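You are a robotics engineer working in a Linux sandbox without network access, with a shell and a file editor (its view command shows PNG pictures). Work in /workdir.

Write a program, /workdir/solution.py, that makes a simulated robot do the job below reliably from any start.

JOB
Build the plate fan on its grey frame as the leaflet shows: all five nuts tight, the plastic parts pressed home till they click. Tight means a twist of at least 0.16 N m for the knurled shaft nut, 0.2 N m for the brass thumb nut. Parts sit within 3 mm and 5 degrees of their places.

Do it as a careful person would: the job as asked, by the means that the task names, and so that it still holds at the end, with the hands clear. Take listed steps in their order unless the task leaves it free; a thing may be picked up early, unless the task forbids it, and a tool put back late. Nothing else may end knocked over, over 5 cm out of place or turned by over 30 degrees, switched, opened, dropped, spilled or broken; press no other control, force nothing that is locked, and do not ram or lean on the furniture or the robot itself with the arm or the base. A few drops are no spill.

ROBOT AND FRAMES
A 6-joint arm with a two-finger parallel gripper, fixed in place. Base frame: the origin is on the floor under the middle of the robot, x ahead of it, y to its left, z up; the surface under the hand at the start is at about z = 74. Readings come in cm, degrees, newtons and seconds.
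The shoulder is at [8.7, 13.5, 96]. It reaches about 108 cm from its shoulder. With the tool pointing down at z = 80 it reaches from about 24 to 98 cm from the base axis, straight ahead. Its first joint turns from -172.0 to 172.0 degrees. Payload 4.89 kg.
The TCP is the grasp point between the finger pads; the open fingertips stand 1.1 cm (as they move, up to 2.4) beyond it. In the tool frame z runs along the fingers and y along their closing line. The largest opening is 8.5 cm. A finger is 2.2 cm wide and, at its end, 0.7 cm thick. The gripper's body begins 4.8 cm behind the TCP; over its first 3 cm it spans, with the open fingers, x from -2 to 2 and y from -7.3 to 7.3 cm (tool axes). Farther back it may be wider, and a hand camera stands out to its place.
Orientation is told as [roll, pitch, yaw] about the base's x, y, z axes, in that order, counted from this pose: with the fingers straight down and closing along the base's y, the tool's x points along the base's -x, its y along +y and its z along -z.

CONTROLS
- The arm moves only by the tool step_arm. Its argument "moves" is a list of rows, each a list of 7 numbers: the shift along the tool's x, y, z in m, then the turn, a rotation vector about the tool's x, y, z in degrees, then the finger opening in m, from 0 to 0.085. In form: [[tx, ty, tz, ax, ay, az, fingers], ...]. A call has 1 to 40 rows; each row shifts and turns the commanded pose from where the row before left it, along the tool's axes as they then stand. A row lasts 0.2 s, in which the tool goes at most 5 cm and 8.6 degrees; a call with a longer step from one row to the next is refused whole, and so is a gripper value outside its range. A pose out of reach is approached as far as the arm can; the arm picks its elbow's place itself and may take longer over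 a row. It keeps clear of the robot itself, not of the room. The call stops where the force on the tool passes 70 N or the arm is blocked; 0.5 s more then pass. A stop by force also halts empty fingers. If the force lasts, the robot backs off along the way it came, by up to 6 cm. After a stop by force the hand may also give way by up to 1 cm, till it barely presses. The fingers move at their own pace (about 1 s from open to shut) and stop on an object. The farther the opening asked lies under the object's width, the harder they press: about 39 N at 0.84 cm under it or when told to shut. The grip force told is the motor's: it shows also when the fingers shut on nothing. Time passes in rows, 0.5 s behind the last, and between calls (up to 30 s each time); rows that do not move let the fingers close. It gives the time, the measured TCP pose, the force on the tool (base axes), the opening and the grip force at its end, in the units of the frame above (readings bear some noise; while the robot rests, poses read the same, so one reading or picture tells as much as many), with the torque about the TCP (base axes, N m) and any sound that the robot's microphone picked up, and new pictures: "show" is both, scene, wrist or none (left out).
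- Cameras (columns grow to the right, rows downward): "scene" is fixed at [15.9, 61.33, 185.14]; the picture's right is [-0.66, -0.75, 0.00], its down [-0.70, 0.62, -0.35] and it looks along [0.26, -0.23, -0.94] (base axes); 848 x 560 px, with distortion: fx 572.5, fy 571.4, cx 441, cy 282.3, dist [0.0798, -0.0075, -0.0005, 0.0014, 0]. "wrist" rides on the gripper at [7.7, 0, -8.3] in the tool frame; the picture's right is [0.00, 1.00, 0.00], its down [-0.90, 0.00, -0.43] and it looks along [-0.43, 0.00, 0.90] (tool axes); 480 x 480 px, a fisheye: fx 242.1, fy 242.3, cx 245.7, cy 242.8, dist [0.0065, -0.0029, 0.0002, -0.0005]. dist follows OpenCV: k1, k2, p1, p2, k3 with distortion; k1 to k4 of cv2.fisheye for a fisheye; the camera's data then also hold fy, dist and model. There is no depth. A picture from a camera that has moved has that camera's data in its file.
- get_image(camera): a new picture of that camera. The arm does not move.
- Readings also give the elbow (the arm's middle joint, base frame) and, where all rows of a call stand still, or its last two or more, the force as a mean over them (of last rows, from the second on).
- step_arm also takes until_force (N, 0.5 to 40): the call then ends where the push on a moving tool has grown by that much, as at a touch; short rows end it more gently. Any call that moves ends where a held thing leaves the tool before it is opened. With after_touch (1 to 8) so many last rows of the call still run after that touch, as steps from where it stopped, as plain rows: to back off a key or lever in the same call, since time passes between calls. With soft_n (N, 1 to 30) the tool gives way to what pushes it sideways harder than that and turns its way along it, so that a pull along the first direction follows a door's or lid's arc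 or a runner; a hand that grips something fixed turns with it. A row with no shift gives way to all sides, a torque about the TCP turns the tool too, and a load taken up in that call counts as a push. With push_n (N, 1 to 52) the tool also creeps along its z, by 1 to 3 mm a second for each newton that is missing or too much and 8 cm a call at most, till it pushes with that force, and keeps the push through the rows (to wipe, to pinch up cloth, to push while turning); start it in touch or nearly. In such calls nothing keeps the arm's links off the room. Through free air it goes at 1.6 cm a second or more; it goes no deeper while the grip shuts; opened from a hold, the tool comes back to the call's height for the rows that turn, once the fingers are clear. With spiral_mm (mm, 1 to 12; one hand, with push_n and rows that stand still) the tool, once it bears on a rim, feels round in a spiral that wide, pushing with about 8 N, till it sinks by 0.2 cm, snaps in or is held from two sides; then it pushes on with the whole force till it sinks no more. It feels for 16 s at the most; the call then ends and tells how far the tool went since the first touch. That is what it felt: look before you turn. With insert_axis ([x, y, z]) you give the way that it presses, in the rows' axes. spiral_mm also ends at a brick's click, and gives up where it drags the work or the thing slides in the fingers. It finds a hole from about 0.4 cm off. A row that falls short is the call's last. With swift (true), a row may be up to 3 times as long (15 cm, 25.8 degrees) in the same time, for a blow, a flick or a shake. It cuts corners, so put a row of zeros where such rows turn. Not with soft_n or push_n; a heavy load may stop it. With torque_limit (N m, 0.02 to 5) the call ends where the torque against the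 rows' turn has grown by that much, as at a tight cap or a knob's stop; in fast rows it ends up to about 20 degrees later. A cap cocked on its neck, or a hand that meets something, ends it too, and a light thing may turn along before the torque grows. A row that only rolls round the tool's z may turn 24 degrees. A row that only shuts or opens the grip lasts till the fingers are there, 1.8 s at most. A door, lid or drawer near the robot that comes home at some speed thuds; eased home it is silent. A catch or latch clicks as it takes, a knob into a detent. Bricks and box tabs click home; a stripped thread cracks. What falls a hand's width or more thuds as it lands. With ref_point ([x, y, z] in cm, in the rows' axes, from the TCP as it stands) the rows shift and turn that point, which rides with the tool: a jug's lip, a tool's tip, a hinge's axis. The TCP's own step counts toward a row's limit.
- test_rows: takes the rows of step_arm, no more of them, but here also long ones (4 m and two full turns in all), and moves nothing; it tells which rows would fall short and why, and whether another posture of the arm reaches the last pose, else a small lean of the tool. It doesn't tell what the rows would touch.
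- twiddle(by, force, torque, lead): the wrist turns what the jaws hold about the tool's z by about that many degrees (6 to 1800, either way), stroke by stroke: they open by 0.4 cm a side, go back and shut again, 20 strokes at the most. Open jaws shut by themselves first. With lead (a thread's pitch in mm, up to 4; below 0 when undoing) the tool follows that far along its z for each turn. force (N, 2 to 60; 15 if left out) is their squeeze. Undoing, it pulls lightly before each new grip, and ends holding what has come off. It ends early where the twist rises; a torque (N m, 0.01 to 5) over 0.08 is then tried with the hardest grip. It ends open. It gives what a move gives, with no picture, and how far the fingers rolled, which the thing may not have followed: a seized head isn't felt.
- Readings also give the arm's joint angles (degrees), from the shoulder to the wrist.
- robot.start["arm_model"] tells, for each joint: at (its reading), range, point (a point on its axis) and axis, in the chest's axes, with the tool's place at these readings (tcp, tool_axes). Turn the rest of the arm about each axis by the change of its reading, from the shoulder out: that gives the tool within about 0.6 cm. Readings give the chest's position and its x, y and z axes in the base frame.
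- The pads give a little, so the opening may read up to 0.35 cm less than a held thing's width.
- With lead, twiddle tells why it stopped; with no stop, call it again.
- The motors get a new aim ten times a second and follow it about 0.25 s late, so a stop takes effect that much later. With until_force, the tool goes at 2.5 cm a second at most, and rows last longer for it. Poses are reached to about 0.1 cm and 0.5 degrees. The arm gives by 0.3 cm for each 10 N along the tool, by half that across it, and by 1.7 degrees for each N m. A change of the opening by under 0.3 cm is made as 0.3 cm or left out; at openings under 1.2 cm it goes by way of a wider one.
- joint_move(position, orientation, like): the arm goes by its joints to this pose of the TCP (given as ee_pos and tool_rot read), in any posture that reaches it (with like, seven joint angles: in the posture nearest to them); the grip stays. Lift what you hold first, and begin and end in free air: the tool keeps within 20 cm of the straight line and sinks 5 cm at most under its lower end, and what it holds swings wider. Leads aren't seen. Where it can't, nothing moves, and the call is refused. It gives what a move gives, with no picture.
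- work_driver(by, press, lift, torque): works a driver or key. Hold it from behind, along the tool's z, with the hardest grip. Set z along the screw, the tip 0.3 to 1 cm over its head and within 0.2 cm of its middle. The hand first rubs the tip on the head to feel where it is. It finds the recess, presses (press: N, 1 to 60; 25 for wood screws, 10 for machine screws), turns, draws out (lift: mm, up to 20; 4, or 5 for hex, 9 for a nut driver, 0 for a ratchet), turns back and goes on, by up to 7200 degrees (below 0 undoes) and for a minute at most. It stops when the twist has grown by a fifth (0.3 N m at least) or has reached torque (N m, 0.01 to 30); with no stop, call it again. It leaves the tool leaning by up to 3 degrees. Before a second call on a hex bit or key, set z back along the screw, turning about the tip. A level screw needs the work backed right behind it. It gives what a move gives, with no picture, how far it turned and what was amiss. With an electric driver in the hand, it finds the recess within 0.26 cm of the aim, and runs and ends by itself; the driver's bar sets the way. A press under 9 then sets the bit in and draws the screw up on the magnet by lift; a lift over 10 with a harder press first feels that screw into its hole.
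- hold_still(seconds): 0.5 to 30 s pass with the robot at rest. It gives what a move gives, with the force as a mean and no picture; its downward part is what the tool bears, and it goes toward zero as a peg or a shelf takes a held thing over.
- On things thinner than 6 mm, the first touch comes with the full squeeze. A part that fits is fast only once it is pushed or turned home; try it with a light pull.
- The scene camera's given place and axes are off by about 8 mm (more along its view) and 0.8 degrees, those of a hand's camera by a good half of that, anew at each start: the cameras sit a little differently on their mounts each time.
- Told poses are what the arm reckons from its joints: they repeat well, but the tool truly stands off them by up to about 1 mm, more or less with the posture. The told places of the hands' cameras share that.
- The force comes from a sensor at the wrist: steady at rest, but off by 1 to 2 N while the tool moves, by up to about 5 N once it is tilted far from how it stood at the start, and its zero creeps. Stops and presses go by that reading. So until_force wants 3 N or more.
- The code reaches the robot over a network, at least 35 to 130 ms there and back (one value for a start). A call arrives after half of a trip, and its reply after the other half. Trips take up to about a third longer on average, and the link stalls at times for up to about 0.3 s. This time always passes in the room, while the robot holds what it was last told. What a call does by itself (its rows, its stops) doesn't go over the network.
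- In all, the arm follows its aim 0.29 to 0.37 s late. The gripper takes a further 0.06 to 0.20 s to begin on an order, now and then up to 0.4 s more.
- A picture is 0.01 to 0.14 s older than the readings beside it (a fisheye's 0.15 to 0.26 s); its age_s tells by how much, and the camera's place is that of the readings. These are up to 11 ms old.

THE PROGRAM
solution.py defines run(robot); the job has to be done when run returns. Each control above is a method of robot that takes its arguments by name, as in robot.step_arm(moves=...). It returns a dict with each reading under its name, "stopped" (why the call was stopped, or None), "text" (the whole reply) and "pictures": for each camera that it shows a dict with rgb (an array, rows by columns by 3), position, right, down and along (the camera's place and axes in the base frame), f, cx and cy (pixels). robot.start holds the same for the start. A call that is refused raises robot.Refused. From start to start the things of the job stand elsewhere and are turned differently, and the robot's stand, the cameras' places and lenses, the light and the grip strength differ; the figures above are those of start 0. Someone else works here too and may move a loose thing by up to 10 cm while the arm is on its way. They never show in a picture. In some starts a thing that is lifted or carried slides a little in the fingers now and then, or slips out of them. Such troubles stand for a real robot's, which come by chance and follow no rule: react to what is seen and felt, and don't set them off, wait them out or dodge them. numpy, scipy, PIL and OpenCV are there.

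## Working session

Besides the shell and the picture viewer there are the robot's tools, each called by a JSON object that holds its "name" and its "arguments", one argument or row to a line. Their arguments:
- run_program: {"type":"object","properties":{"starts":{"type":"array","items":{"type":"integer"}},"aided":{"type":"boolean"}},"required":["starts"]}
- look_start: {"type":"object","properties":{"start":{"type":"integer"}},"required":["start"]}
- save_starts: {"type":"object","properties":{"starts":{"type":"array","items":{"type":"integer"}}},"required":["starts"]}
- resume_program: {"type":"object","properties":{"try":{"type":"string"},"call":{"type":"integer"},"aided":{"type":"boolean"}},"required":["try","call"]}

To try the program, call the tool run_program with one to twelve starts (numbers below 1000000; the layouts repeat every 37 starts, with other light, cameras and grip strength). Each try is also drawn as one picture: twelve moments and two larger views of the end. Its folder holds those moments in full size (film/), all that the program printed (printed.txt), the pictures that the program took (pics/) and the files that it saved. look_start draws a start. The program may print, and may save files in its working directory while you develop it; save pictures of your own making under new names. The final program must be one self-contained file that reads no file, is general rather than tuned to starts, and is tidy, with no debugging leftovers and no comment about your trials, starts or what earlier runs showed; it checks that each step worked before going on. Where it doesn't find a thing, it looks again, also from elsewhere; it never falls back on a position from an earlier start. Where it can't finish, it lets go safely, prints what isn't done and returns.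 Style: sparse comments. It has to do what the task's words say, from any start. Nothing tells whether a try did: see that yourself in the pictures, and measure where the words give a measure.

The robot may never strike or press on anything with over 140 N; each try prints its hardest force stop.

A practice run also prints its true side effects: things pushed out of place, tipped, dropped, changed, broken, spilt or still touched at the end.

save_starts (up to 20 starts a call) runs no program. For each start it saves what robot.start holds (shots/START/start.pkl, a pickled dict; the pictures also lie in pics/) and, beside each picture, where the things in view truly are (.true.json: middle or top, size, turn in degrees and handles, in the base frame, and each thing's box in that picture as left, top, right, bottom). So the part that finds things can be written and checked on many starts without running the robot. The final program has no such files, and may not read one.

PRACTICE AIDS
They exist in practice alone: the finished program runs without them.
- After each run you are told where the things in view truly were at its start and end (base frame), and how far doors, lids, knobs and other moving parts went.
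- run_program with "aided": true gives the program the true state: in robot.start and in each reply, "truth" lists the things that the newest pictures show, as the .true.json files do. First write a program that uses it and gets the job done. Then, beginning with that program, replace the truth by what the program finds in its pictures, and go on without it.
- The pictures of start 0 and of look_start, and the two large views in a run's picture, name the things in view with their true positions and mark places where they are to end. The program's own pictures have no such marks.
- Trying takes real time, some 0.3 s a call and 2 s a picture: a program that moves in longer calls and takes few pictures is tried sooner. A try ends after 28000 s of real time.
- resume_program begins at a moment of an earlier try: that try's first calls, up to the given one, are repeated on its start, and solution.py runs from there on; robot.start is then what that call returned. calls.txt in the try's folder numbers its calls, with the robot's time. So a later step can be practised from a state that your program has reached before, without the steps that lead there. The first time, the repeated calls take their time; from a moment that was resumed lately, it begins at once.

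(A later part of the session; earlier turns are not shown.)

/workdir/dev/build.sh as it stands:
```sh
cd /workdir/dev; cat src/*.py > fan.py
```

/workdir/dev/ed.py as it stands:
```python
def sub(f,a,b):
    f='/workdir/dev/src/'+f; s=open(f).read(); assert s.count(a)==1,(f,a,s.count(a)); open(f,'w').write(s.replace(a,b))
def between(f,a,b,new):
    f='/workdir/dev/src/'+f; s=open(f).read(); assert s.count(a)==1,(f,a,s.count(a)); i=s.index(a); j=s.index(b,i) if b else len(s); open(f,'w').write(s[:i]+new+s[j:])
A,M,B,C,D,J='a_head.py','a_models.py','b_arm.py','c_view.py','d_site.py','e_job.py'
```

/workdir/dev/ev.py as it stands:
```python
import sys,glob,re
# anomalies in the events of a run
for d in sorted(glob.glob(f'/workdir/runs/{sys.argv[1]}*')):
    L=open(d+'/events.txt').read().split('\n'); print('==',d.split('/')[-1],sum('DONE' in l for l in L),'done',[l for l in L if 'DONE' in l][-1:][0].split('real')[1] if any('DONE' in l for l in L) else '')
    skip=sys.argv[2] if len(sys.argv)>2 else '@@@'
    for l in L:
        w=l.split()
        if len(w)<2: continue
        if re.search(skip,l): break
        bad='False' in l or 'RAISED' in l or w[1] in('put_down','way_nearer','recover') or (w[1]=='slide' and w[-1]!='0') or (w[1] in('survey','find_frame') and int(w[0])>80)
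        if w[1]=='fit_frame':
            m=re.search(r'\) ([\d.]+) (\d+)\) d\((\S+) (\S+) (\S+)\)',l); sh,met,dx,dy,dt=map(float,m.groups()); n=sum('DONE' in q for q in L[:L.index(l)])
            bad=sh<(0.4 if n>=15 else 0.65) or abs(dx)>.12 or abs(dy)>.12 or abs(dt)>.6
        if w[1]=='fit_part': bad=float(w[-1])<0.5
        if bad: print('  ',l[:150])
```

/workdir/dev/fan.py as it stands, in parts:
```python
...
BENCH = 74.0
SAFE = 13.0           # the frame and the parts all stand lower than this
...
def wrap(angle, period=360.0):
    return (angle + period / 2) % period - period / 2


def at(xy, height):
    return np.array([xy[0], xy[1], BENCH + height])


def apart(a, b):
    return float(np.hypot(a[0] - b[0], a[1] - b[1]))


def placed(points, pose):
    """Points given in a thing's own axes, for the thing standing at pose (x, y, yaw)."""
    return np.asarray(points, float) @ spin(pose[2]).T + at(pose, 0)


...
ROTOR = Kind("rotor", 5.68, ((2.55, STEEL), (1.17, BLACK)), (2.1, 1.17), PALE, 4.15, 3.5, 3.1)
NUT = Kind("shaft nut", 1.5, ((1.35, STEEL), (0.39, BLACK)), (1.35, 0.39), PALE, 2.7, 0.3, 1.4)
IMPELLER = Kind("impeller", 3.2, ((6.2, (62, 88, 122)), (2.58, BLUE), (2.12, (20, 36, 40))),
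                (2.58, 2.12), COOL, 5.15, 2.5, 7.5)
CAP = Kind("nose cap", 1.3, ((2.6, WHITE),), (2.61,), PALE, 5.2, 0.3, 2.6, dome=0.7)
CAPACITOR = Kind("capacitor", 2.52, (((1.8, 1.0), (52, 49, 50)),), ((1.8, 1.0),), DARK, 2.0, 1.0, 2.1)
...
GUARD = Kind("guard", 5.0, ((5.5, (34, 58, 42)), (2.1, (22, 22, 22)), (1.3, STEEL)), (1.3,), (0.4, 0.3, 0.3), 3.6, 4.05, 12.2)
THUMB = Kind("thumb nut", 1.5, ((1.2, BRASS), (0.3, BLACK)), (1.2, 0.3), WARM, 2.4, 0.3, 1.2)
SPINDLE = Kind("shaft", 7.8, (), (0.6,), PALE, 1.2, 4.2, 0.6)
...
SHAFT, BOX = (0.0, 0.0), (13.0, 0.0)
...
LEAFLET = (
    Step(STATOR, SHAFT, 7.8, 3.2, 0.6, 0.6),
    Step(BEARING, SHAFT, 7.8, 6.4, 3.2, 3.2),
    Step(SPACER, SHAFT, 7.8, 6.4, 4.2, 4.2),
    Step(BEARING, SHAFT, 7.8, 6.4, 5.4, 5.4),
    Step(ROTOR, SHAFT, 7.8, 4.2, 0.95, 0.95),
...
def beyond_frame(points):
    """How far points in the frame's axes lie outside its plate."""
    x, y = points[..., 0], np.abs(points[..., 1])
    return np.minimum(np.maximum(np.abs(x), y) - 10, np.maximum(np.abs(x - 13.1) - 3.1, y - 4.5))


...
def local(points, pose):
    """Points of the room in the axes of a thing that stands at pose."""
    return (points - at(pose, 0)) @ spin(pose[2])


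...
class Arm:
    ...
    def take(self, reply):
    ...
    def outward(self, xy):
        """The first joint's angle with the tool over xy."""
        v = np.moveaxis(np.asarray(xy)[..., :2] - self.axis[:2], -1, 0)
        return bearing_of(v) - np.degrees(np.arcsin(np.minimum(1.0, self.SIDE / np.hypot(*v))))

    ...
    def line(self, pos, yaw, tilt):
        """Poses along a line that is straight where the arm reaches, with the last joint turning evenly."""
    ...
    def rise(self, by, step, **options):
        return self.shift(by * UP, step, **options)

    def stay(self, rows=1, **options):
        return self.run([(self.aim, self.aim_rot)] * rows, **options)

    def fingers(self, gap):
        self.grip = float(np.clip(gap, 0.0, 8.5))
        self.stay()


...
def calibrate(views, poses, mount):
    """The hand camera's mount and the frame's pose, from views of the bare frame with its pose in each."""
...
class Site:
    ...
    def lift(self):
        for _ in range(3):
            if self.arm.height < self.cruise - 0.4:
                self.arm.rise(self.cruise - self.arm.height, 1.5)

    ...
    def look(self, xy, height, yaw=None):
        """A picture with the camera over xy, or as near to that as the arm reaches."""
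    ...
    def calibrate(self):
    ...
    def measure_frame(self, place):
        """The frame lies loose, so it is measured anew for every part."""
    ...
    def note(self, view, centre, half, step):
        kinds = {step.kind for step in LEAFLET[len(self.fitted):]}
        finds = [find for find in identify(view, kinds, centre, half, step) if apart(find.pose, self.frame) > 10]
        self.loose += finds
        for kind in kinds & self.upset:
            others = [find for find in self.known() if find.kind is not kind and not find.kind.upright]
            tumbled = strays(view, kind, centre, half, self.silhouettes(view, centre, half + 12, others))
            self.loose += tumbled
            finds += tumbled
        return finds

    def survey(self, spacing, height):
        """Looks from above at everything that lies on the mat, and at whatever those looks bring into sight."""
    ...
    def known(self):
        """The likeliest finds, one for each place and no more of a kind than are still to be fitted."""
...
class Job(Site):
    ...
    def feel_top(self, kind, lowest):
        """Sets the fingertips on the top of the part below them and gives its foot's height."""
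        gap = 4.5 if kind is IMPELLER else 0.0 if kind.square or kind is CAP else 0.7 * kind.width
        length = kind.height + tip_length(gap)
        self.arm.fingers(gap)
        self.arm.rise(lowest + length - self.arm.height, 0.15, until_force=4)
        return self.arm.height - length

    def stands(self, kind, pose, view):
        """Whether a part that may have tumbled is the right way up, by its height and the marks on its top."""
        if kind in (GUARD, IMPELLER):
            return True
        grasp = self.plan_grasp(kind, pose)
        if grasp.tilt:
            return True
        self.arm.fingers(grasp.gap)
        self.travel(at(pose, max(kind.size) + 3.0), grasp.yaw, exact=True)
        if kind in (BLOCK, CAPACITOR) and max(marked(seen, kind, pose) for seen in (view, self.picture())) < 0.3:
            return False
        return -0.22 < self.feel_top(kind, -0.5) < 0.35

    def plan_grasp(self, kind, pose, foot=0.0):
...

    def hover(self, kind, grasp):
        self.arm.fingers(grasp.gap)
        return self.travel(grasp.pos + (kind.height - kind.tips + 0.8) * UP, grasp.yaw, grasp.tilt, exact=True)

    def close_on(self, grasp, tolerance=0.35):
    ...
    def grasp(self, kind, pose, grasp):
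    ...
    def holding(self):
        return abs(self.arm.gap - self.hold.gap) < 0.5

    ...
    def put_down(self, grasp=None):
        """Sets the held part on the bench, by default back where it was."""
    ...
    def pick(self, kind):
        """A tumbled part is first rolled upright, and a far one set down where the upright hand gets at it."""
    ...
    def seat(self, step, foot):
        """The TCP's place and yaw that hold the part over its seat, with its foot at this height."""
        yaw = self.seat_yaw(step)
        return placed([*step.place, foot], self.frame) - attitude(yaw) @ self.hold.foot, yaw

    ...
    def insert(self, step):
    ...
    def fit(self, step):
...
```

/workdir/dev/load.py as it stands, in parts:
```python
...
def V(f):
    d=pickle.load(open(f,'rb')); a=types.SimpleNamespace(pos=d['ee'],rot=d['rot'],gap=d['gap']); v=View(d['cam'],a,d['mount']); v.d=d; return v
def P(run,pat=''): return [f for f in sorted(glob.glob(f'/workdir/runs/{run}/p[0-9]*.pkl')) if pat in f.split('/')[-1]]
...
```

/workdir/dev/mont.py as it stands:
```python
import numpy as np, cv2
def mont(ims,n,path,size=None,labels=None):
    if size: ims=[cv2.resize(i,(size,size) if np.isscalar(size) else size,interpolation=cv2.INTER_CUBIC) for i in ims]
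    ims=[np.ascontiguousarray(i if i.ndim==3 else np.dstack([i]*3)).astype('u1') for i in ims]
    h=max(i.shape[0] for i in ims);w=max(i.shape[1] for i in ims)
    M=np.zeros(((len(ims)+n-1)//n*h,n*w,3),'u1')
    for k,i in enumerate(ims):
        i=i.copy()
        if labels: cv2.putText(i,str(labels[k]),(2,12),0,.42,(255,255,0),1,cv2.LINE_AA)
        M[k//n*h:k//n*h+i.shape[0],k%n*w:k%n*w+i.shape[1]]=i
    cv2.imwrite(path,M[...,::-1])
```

```bash
cd /workdir; python3 dev/ev.py 022_start46 | grep -v "slide view -> 1 " | cut -c1-150; python3 dev/ev.py 022_start6 | grep -v "slide view -> 1 " | cut -c1-135 ; sed -n '/^39[0-9] /,/^47[0-9] /p' runs/022_start111/events.txt | cut -c1-150 | head -40; sed -n '/^47[0-9] /,/^56[0-9] /p' runs/022_start113/events.txt | cut -c1-150 | head -30;  sed -n '/^38[0-9] /,/^48[0-9] /p' runs/022_start41/events.txt | cut -c1-150 | head -40
```

```text
== 022_start46 6 done  783s cpu 84s
   184 slide view -> 7 
   184 insert rotor@(0.0, 0.0) -> False 
   191 put_down -> None 
   268 fit_part impeller d(-0.02 0.20 0.00) 0.00
   268 grasp impeller (70.90 29.94 0.00) G((70.90 29.94 4.55) 10.00 0 5.15) -> False gap 6.77 yaw 10 tilt -0 
   286 SLIP False impeller tcp (71.24 56.21 17.58) src (77.69 26.25 0.00) [([71.8, 56.6, 81.5], 25)]
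   295 close_on G((71.26 56.14 8.25) -0.90 0.00 5.15) -> False 
   295 fell_on_seat impeller@(0.0, 0.0) -> False 
   295 insert impeller@(0.0, 0.0) -> False 
   297 put_down -> None 
   305 fit_part impeller d(0.12 -0.17 0.00) 0.09
   324 survey 16 36 -> None 
   328 fit_part impeller d(0.00 0.00 0.00) 0.00
   358 survey 11 31 -> None 
   360 fit_part impeller d(0.00 0.00 0.00) 0.00
   408 survey 8 27 -> None 
   413 fit_part impeller d(0.00 0.00 0.00) 0.00
   416 locate impeller RAISED Failed('no impeller was found')
== 022_start6 20 done  2572s cpu 124s
   54 SLIP False stator tcp (37.65 -21.93 16.06) src (37.68 -22.01 0.00) [([37.5, -22.9, 75.2], 0)]
   54 fell_on_seat stator@(0.0, 0.0) -> False 
   54 insert stator@(0.0, 0.0) -> False 
   55 put_down -> None 
   338 SLIP False terminal block tcp (44.57 -26.88 16.75) src (27.15 -28.52 165.56) [([43.2, -26.9, 75.1], 0)]
   338 fell_on_seat terminal block@(13.0, -1.8) -> False 
   338 insert terminal block@(13.0, -1.8) -> False 
   339 put_down -> None 
   409 fit_frame view (3 2 1.50) -> ((64.23 -19.60 218.42) 0.73 43) d(-0.15 0.05 0.55)
390 plan_grasp cover (51.33 -5.14 45.48) -> G((51.33 -5.14 3.90) 315.48 0 5.40) 
398 fit_part cover d(-0.00 -0.01 -0.14) 0.90
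400 close_on G((51.33 -5.14 3.90) 315.48 0 5.40) 0.35 -> True 
402 grasp cover (51.33 -5.14 45.48) G((51.33 -5.14 3.90) 315.48 0 5.40) -> True gap 5.44 yaw -45 tilt -0 (0.03 -0.00 3.94)
404 SLIP False cover tcp (52.56 29.18 17.42) src (51.33 -5.14 45.48) []
415 close_on G((52.46 29.13 4.49) 0.42 0.00 5.40) -> False 
415 fell_on_seat cover@(13.0, 0.0) -> False 
415 insert cover@(13.0, 0.0) -> False 
417 put_down -> None 
419 fit_frame view -> ((52.33 42.14 270.42) 0.94 466) d(-0.01 0.01 0.01)
422 fit_part cover d(0.08 0.00 2.11) 0.46
423 plan_grasp cover (52.32 29.17 90.11) -> G((52.32 29.17 3.90) 180.11 0 5.40) 
431 feel_top cover -0.50 -> -0.31 
431 stands cover (52.32 29.17 90.11) view -> False 
437 fit_part cover d(-0.02 0.00 -0.33) 1.00
438 plan_grasp cover (51.62 20.17 63.67) -> G((51.62 20.17 3.90) 333.67 0 5.40) 
445 feel_top cover -0.50 -> 0.07 
445 stands cover (51.62 20.17 63.67) view -> True 
445 locate cover -> (cover (51.62 20.17 63.67)) 
446 plan_grasp cover (51.62 20.17 63.67) -> G((51.62 20.17 3.90) 333.67 0 5.40) 
456 fit_part cover d(0.16 0.17 -0.34) 0.97
458 close_on G((51.62 20.17 3.90) 333.67 0 5.40) 0.35 -> True 
460 grasp cover (51.62 20.17 63.67) G((51.62 20.17 3.90) 333.67 0 5.40) -> True gap 5.44 yaw -27 tilt 0 (0.01 -0.00 3.99)
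465 slide view -> 0 
465 fit_frame view (3 2 1.50) -> ((52.34 42.15 270.45) 0.70 111) d(0.02 0.01 0.02)
465 frame_stayed view (13.00 0.00) -> True 
467 lower cover@(13.0, 0.0) -> True foot 0.53 F [-1.9, -1.4, 5.0]
467 insert cover@(13.0, 0.0) -> True 
471 feel_top cover 0.02 -> 0.60 
470 press capacitor@(13.0, 1.8) -> None F [-4.8, -0.9, 20.8] h 5.93 snap
472 DONE capacitor@(13.0, 1.8) real 1058s cpu 107s
474 fit_frame view -> ((55.21 34.62 270.96) 0.94 464) d(0.00 -0.01 0.01)
477 fit_part cover d(0.03 0.03 1.16) 1.00
477 locate cover -> (cover (32.50 -5.38 121.16)) 
478 plan_grasp cover (32.50 -5.38 121.16) -> G((32.50 -5.38 3.90) 211.16 0 5.40) 
487 fit_part cover d(-0.06 -0.08 0.08) 0.80
488 close_on G((32.50 -5.38 3.90) 211.16 0 5.40) 0.35 -> False 
488 grasp cover (32.50 -5.38 121.16) G((32.50 -5.38 3.90) 211.16 0 5.40) -> False gap 7.04 yaw -149 tilt 0 
491 fit_part cover d(0.01 0.00 0.85) 1.00
496 plan_grasp cover (32.51 -5.38 120.85) -> G((32.87 -5.16 4.18) 390.85 25 5.40) 
496 stands cover (32.51 -5.38 120.85) view -> True 
496 locate cover -> (cover (32.51 -5.38 120.85)) 
501 plan_grasp cover (32.51 -5.38 120.85) -> G((32.87 -5.16 4.18) 390.85 25 5.40) 
504 is_bare (57.21 -9.38 74.00) 5.80 -> True 
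504 plan_set_down cover (32.51 -5.38 120.85) G((32.87 -5.16 4.18) 390.85 25 5.40) False -> G((57.59 -9.56 4.18) -25.19 25 5.40) 
512 fit_part cover d(-0.06 0.01 0.01) 0.91
514 close_on G((32.87 -5.16 4.18) 390.85 25 5.40) 0.35 -> True 
516 grasp cover (32.51 -5.38 120.85) G((32.87 -5.16 4.18) 390.85 25 5.40) -> True gap 5.44 yaw 31 tilt 25 (-1.33 0.00 3.96)
522 put_down G((57.59 -9.56 4.18) -25.19 25 5.40) -> None 
524 fit_part cover d(0.02 0.02 0.72) 1.00
525 plan_grasp cover (57.21 -9.22 64.72) -> G((57.21 -9.22 3.90) 334.72 0 5.40) 
535 feel_top cover -0.50 -> 0.06 
535 stands cover (57.21 -9.22 64.72) view -> True 
535 locate cover -> (cover (57.21 -9.22 64.72)) 
536 plan_grasp cover (57.21 -9.22 64.72) -> G((57.21 -9.22 3.90) 334.72 0 5.40) 
546 fit_part cover d(-0.50 -1.22 -1.29) 0.33
546 grasp cover (57.21 -9.22 64.72) G((57.21 -9.22 3.90) 334.72 0 5.40) -> False gap 7.0 yaw -25 tilt 0 
549 fit_part cover d(-0.01 0.01 0.67) 0.93
550 plan_grasp cover (56.89 -10.01 64.67) -> G((56.89 -10.01 3.90) 334.67 0 5.40) 
380 grasp cover (66.37 4.12 86.98) G((66.37 4.12 3.90) 356.98 0 5.40) -> True gap 3.92 yaw -3 tilt -0 (-0.01 -0.00 3.97)
381 SLIP False cover tcp (66.33 4.12 16.92) src (66.37 4.12 86.98) []
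381 fell_on_seat cover@(13.0, 0.0) -> False 
381 insert cover@(13.0, 0.0) -> False 
382 put_down -> None 
384 fit_frame view -> ((60.33 41.16 89.90) 0.96 474) d(0.01 -0.02 0.01)
386 fit_part cover d(-0.05 0.01 -1.05) 0.97
387 plan_grasp cover (66.98 3.93 78.95) -> G((66.98 3.93 3.90) 348.95 0 5.40) 
393 feel_top cover -0.50 -> 0.04 
393 stands cover (66.98 3.93 78.95) view -> True 
393 locate cover -> (cover (66.98 3.93 78.95)) 
394 plan_grasp cover (66.98 3.93 78.95) -> G((66.98 3.93 3.90) 348.95 0 5.40) 
401 fit_part cover d(-0.03 -0.25 0.66) 0.31
401 grasp cover (66.98 3.93 78.95) G((66.98 3.93 3.90) 348.95 0 5.40) -> False gap 7.03 yaw -11 tilt 0 
404 fit_part cover d(-0.02 0.05 -0.65) 0.99
405 plan_grasp cover (67.16 4.78 79.35) -> G((67.16 4.78 3.90) 349.35 0 5.40) 
415 feel_top cover -0.50 -> 0.06 
415 stands cover (67.16 4.78 79.35) view -> True 
415 locate cover -> (cover (67.16 4.78 79.35)) 
416 plan_grasp cover (67.16 4.78 79.35) -> G((67.16 4.78 3.90) 349.35 0 5.40) 
425 fit_part cover d(0.42 1.99 -0.01) 0.40
425 grasp cover (67.16 4.78 79.35) G((67.16 4.78 3.90) 349.35 0 5.40) -> False gap 7.07 yaw -11 tilt 0 
429 fit_part cover d(0.05 0.03 -0.48) 1.00
430 plan_grasp cover (67.31 5.51 79.52) -> G((67.31 5.51 3.90) 349.52 0 5.40) 
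437 feel_top cover -0.50 -> 0.06 
437 stands cover (67.31 5.51 79.52) view -> True 
437 locate cover -> (cover (67.31 5.51 79.52)) 
438 plan_grasp cover (67.31 5.51 79.52) -> G((67.31 5.51 3.90) 349.52 0 5.40) 
448 fit_part cover d(-0.04 -0.12 -1.24) 0.33
449 close_on G((67.31 5.51 3.90) 349.52 0 5.40) 0.35 -> False 
449 grasp cover (67.31 5.51 79.52) G((67.31 5.51 3.90) 349.52 0 5.40) -> False gap 6.99 yaw -10 tilt 0 
452 fit_part cover d(-0.04 0.01 -0.20) 0.99
453 plan_grasp cover (67.47 6.52 79.80) -> G((67.47 6.52 3.90) 349.80 0 5.40) 
459 feel_top cover -0.50 -> 0.04 
459 stands cover (67.47 6.52 79.80) view -> True 
459 locate cover -> (cover (67.47 6.52 79.80)) 
460 plan_grasp cover (67.47 6.52 79.80) -> G((67.47 6.52 3.90) 349.80 0 5.40) 
467 fit_part cover d(0.07 0.14 -0.20) 0.83
469 close_on G((67.47 6.52 3.90) 349.80 0 5.40) 0.35 -> True 
471 grasp cover (67.47 6.52 79.80) G((67.47 6.52 3.90) 349.80 0 5.40) -> True gap 5.44 yaw -10 tilt 0 (-0.00 0.00 3.96)
```

```bash
cd /workdir/runs; for d in 022_*; do grep -E "^[0-9]+ step.*(left the|leaves|slip|thud|held)" $d/log.txt | sed -E 's/ F\[.* g/ g/; s/joints allow[^|]*//' | cut -c1-210 | sed "s/^/${d#022_start} /"; done; grep -E "^(48[5-8]) " 022_start113/log.txt | cut -c1-330
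```

```text
111 271 step 5  p[52.31, 42.16, 11.82] r[0.0, -0.4, 0.8] g4.51/0.0 | | stopped in row 3: the held thing left the tool; the commanded pose is now the measured one
111 403 step 13  p[52.56, 29.18, 17.42] r[-0.2, -0.2, 0.1] g3.93/0.2 | | heard: thud | stopped in row 11: the held thing left the tool; the commanded pose is now the measured one
111 818 step 20 {'until_force': 6} p[39.76, 61.55, 11.06] r[0.4, 24.9, 50.4] g0.97/0.2 | | heard: thud | stopped in row 11: the held thing left the tool; the commanded pose is now the measured one
112 114 step 9  p[43.34, 40.92, 16.0] r[0.1, 0.2, 50.0] g0.29/0.0 | | heard: thud | stopped in row 9: the held thing left the tool; the commanded pose is now the measured one
112 296 step 5  p[59.64, 35.9, 12.07] r[0.1, 0.1, 3.6] g4.49/0.0 | | stopped in row 4: the held thing left the tool; the commanded pose is now the measured one
113 358 step 5  p[55.22, 34.6, 11.55] r[-0.1, -0.1, 0.9] g4.48/0.1 | | stopped in row 3: the held thing left the tool; the commanded pose is now the measured one
114 54 step 9  p[39.04, 3.06, 16.05] r[0.1, -0.2, -150.0] g3.65/0.2 | | heard: thud | stopped in row 9: the held thing left the tool; the commanded pose is now the measured one
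114 240 step 32  p[34.0, 65.99, 16.66] r[0.0, -0.4, -179.7] g1.63/0.1 | | heard: thud | stopped in row 30: the held thing left the tool; the commanded pose is now the measured one
114 388 step 5  p[56.36, 40.29, 11.02] r[0.1, 0.0, -5.6] g4.51/0.0 | | stopped in row 3: the held thing left the tool; the commanded pose is now the measured one
116 267 step 5  p[51.8, 41.79, 11.12] r[0.0, -0.2, -0.9] g4.39/0.1 | | stopped in row 3: the held thing left the tool; the commanded pose is now the measured one
118 396 step 5  p[48.84, 58.94, 11.63] r[0.1, -0.1, 44.6] g4.49/0.0 | | stopped in row 3: the held thing left the tool; the commanded pose is now the measured one
118 707 step 9  p[68.91, 30.88, 12.98] r[0.0, 0.0, 14.3] g2.08/0.1 | | stopped in row 5: the held thing left the tool; the commanded pose is now the measured one
121 249 step 5  p[48.38, 37.36, 11.08] r[0.2, -0.2, 1.5] g4.49/0.0 | | stopped in row 3: the held thing left the tool; the commanded pose is now the measured one
121 293 step 17  p[60.93, 22.29, 16.43] r[-0.2, -0.1, -25.5] g0.2/0.0 | | heard: thud | stopped in row 10: the held thing left the tool; the commanded pose is now the measured one
121 722 step 9  p[47.96, 71.06, 12.51] r[0.0, -0.4, 50.0] g1.0/0.0 | | stopped in row 7: the held thing left the tool; the commanded pose is now the measured one
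122 276 step 5  p[50.97, 52.09, 11.38] r[0.1, -0.1, 0.2] g4.48/0.0 | | stopped in row 3: the held thing left the tool; the commanded pose is now the measured one
41 262 step 5  p[60.32, 41.17, 12.05] r[-0.2, -0.1, -0.2] g4.48/0.0 | | stopped in row 4: the held thing left the tool; the commanded pose is now the measured one
41 379 step 9  p[66.35, 4.14, 12.45] r[0.1, -0.2, -2.9] g3.92/0.0 | | stopped in row 6: the held thing left the tool; the commanded pose is now the measured one
41 564 step 9  p[37.4, 57.2, 16.0] r[0.1, 0.2, 49.8] g0.0/32.5 | | stopped in row 9: the held thing left the tool; the commanded pose is now the measured one
41 743 step 13  p[47.49, 45.45, 17.38] r[0.3, 0.0, 8.8] g0.0/32.7 | | heard: thud | stopped in row 7: the held thing left the tool; the commanded pose is now the measured one
45 269 step 5  p[58.2, 32.55, 11.37] r[0.0, -0.3, -1.6] g4.44/0.0 | | stopped in row 3: the held thing left the tool; the commanded pose is now the measured one
46 285 step 13  p[71.24, 56.21, 17.58] r[-0.1, 0.0, -0.9] g3.67/0.0 | | stopped in row 13: the held thing left the tool; the commanded pose is now the measured one
6 52 step 9  p[37.69, -21.93, 10.79] r[0.0, 0.0, 170.0] g3.63/0.0 | | stopped in row 6: the held thing left the tool; the commanded pose is now the measured one
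6 284 step 5  p[64.41, -19.67, 11.72] r[0.1, 0.1, -52.1] g4.48/0.0 | | stopped in row 3: the held thing left the tool; the commanded pose is now the measured one
6 337 step 40  p[44.57, -26.88, 16.75] r[0.1, 0.3, -35.3] g0.18/0.0 | | heard: thud | stopped in row 26: the held thing left the tool; the commanded pose is now the measured one
485 step 4  p[32.55, -5.39, 6.66] r[0.3, 0.2, -148.9] F[0.2, -0.4, 0.7] M[0.06, 0.04, 0.0] g7.04/0.0 | joints allow a turn about the tool's z of: [60.0, -280.0]
486 step 4  p[32.55, -5.38, 6.68] r[0.3, 0.2, -148.9] F[-0.2, -0.3, 0.8] M[0.04, -0.03, -0.01] g7.04/0.0 | joints allow a turn about the tool's z of: [60.0, -280.0]
487 get_  {'camera': 'wrist'}
488 step 10 {'until_force': 5} p[32.53, -5.36, 4.34] r[0.3, 0.2, -148.9] F[-0.1, -0.4, 0.9] M[0.07, 0.0, 0.01] g7.04/0.0 | joints allow a turn about the tool's z of: [0.0, -280.0]
```

```bash
cd /workdir/dev; cat > t8.py <<'EOF'
from load import *
fs=[f for f in P('022_start46') if 284<int(f.split('/')[-1][1:5])<330][:4]
print([f[-22:] for f in fs])
mont([V(f).rgb.clip(0,255) for f in fs],2,'/workdir/a.png',480,[f[-22:] for f in fs])
EOF
python3 t8.py; grep -E "^(28[5-9]|29[0-9]) " ../runs/022_start46/log.txt | sed -E 's/joints allow[^|]*//' | cut -c1-220
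```

```text
['start46/p0286_slip.pkl', '0299_measure_frame.pkl', 'art46/p0301_locate.pkl', 'art46/p0303_locate.pkl']
285 step 13  p[71.24, 56.21, 17.58] r[-0.1, 0.0, -0.9] F[-0.4, -0.2, 0.3] M[0.03, -0.07, 0.01] g3.67/0.0 | | stopped in row 13: the held thing left the tool; the commanded pose is now the measured one
286 get_  {'camera': 'wrist'}
287 step 1  p[71.25, 56.2, 17.59] r[-0.1, 0.0, -0.9] F[-0.4, -0.2, 0.2] M[0.03, -0.08, 0.01] g6.16/0.1 | 
288 step 4  p[71.24, 56.19, 17.57] r[-0.1, 0.0, -0.9] F[-0.5, -0.2, 0.1] M[0.03, -0.07, 0.01] g6.16/0.1 | 
289 step 15 {'until_force': 6} p[71.24, 56.15, 10.38] r[-0.2, 0.1, -0.9] F[0.0, 0.0, -0.1] M[-0.02, -0.01, 0.02] g6.16/0.2 | 
290 step 4  p[71.26, 56.15, 10.02] r[-0.4, 0.0, -0.9] F[-1.3, -2.3, 5.9] M[-0.18, -0.03, 0.02] g6.23/2.2 | 
291 step 4  p[71.27, 56.18, 10.01] r[-0.3, 0.0, -0.9] F[-1.4, -1.3, 8.7] M[-0.13, 0.0, 0.01] g6.23/1.9 | 
292 step 4  p[71.27, 56.19, 9.99] r[-0.2, -0.1, -0.9] F[-2.3, -1.3, 13.9] M[-0.16, 0.05, 0.01] g6.34/3.7 | 
293 step 4  p[71.28, 56.15, 9.98] r[-0.1, -0.1, -0.9] F[-3.0, -1.9, 17.0] M[-0.14, 0.06, 0.02] g6.37/5.2 | 
294 step 4  p[71.26, 56.12, 9.98] r[0.1, 0.0, -0.9] F[-1.5, -0.9, 20.6] M[-0.12, 0.06, 0.02] g6.34/7.7 | 
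295 step 6 {'until_force': 5} p[71.28, 56.13, 10.03] r[-0.1, 0.0, -0.8] F[-1.0, -1.0, 3.7] M[-0.15, -0.06, 0.03] g6.16/2.0 | | stopped in row 3: the force on the tool changed by as much as was asked; the commanded pose n
296 step 1  p[71.23, 56.11, 10.04] r[0.0, -0.1, -0.9] F[-0.6, -1.0, 3.7] M[-0.1, -0.05, 0.02] g6.12/1.2 | 
297 step 4  p[71.19, 56.13, 15.79] r[0.1, -0.1, -0.9] F[-0.2, 0.0, 0.2] M[0.0, -0.05, -0.02] g6.08/0.0 | 
298 step 5  p[76.69, 54.18, 16.16] r[0.0, -0.1, -0.9] F[-0.6, 0.1, -0.1] M[-0.01, -0.1, 0.0] g6.08/0.1 | 
299 get_  {'camera': 'wrist'}
```

View /workdir/a.png

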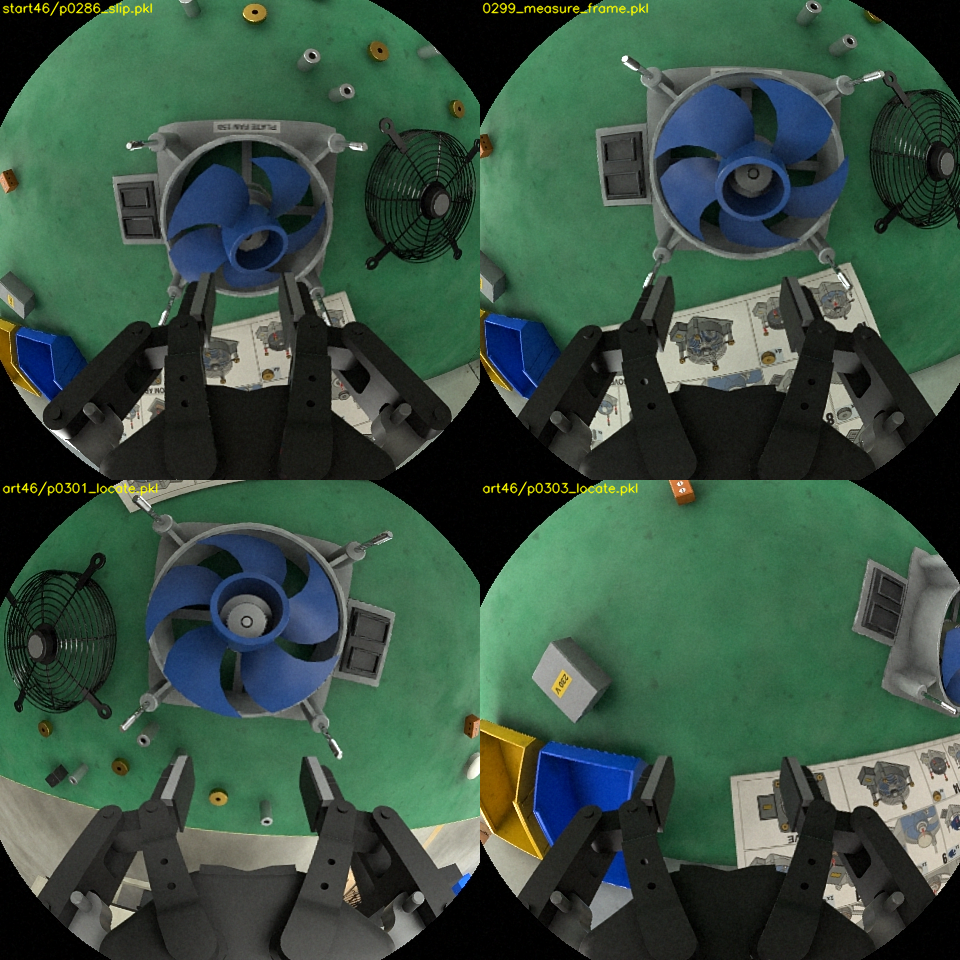

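```bash
cd /workdir/dev; cat > /tmp/e.py <<'EOF'
import sys; sys.path.insert(0,'/workdir/dev')
from ed import *
sub(J,'''        return -0.22 < self.feel_top(kind, -0.5) < 0.35
''','''        return -0.22 < self.feel_top(kind, -0.5) < 0.35
''')
sub(J,'''        self.arm.rise(lowest + length - self.arm.height, 0.15, until_force=4)
        return self.arm.height - length
''','''        self.arm.rise(lowest + length - self.arm.height, 0.15, until_force=4)
        return self.arm.height - length
''')
sub(J,'''    def hover(self, kind, grasp):
        self.arm.fingers(grasp.gap)
''','''    def hover(self, kind, grasp):
        self.lift()
        self.arm.fingers(grasp.gap)
''')
sub(D,"if apart(find.pose, self.frame) > 10]","if beyond_frame(local(at(find.pose, 0), self.frame)) > 0]")
EOF
python3 /tmp/e.py && sh build.sh; cat > x_in.py <<'EOF'
from fan import *
import os,pickle,time
PLAN={0:(0,['stator','bearing','spacer','bearing','shaft nut','rotor','impeller']),
 1:(1,['bearing','spacer','bearing','shaft nut','rotor','impeller']),
 2:(3,['bearing','shaft nut','rotor']),3:(4,['rotor','shaft nut']),4:(5,['shaft nut','impeller']),5:(6,['impeller']),
 6:(7,['nose cap','terminal block','capacitor','cover','sleeve','sleeve','sleeve','sleeve','guard']),
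 7:(7,['nose cap','terminal block','capacitor','cover','sleeve','sleeve','sleeve','sleeve','guard']),
 8:(8,['terminal block','capacitor','sleeve','sleeve','sleeve','sleeve','cover','guard']),
 9:(10,['cover','sleeve','sleeve','sleeve','sleeve','guard']),10:(15,['guard']),11:(16,['thumb nut']*4)}
def views(job,tag):
    job.measure_frame(SHAFT); out=[]
    for p in ((0,0),(11,0),(0,10),(-10,0),(0,-10)):
        xy=placed([*p,0.0],job.frame); o=job.arm.outward(xy); v=job.look(xy,24.5,o+wrap(job.frame[2]-o,90))
        out.append(dict(cam=v.picture,ee=job.arm.pos,rot=job.arm.rot,gap=job.arm.gap,mount=job.mount,frame=job.frame.copy(),n=len(job.fitted),truth=job.robot.seen))
    return out
def drop(job,step,rng):
    arm=job.arm; pos,yaw=job.seat(step,SAFE); pos[2]=BENCH+job.cruise
    way=arm.line(pos,yaw,rng.uniform(-8,8))
    over=[i for i,(p,r) in enumerate(way) if beyond_frame(local(p,job.frame))<1.0]
    i=max(0,int(rng.choice(over+[len(way)]*2))-1)
    way=way+[way[-1]]*3
    while i>30:
        arm.run(way[:20]); way=way[20:]; i-=20
    rows=arm.rows(way[:i+4]); 
    for r in rows[i:]: r[6]=min(.085,(job.hold.gap+1.2)/100)
    arm.take(job.robot.step_arm(moves=rows)); arm.grip=rows[-1][6]*100; arm.stay(4)
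    return way[i][0]
def body(job,say):
    n=int(os.getcwd().split('start')[-1]); rng=np.random.default_rng(n); stage,names=PLAN[n%37%12]
    job.calibrate(); t0=time.time()
    for step in LEAFLET[:stage]: job.fit(step)
    before=views(job,''); used=[]; k=0
    while time.time()-t0<2500 and names:
        name=names[0]; steps=[s for s in LEAFLET[stage:] if s.kind.name==name]; step=steps[rng.integers(len(steps))]
        try:
            job.upset.clear() if not used else None
            job.pick(step.kind); src=job.hold.source
            if not job.holding(): job.put_down(); continue
            p=drop(job,step,rng); job.hold=None
            after=views(job,''); k+=1
            pickle.dump(dict(name=name,stage=stage,before=before,after=after,at=p,src=src),open(f'drop{k}.pkl','wb')); before=after
            say('RESULT',name,'dropped at',str(local(p,job.frame).round(1)))
        except Failed as e:
            say('RESULT',name,'FAILED',str(e)); job.hold=None
            if 'frame' in str(e): break
        names=names[1:]
        if not names and stage in(3,4,5,6,15,16) and len(used)<3:
            used.append(1); names=PLAN[n%37%12][1]; job.upset|={s.kind for s in LEAFLET if s.kind.name in names}; job.loose=[]; job.survey(16,36)
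            names=[q for q in names if any(f.kind.name==q for f in job.known())]
EOF
cat > /workdir/solution.py <<'EOF'
import sys
sys.path.insert(0,'/workdir/dev')
def run(robot):
    import tracer,x_in
    tracer.run(robot,body=x_in.body,pics=False)
EOF
python3 -c "import x_in"
```

```text
(no output)
```

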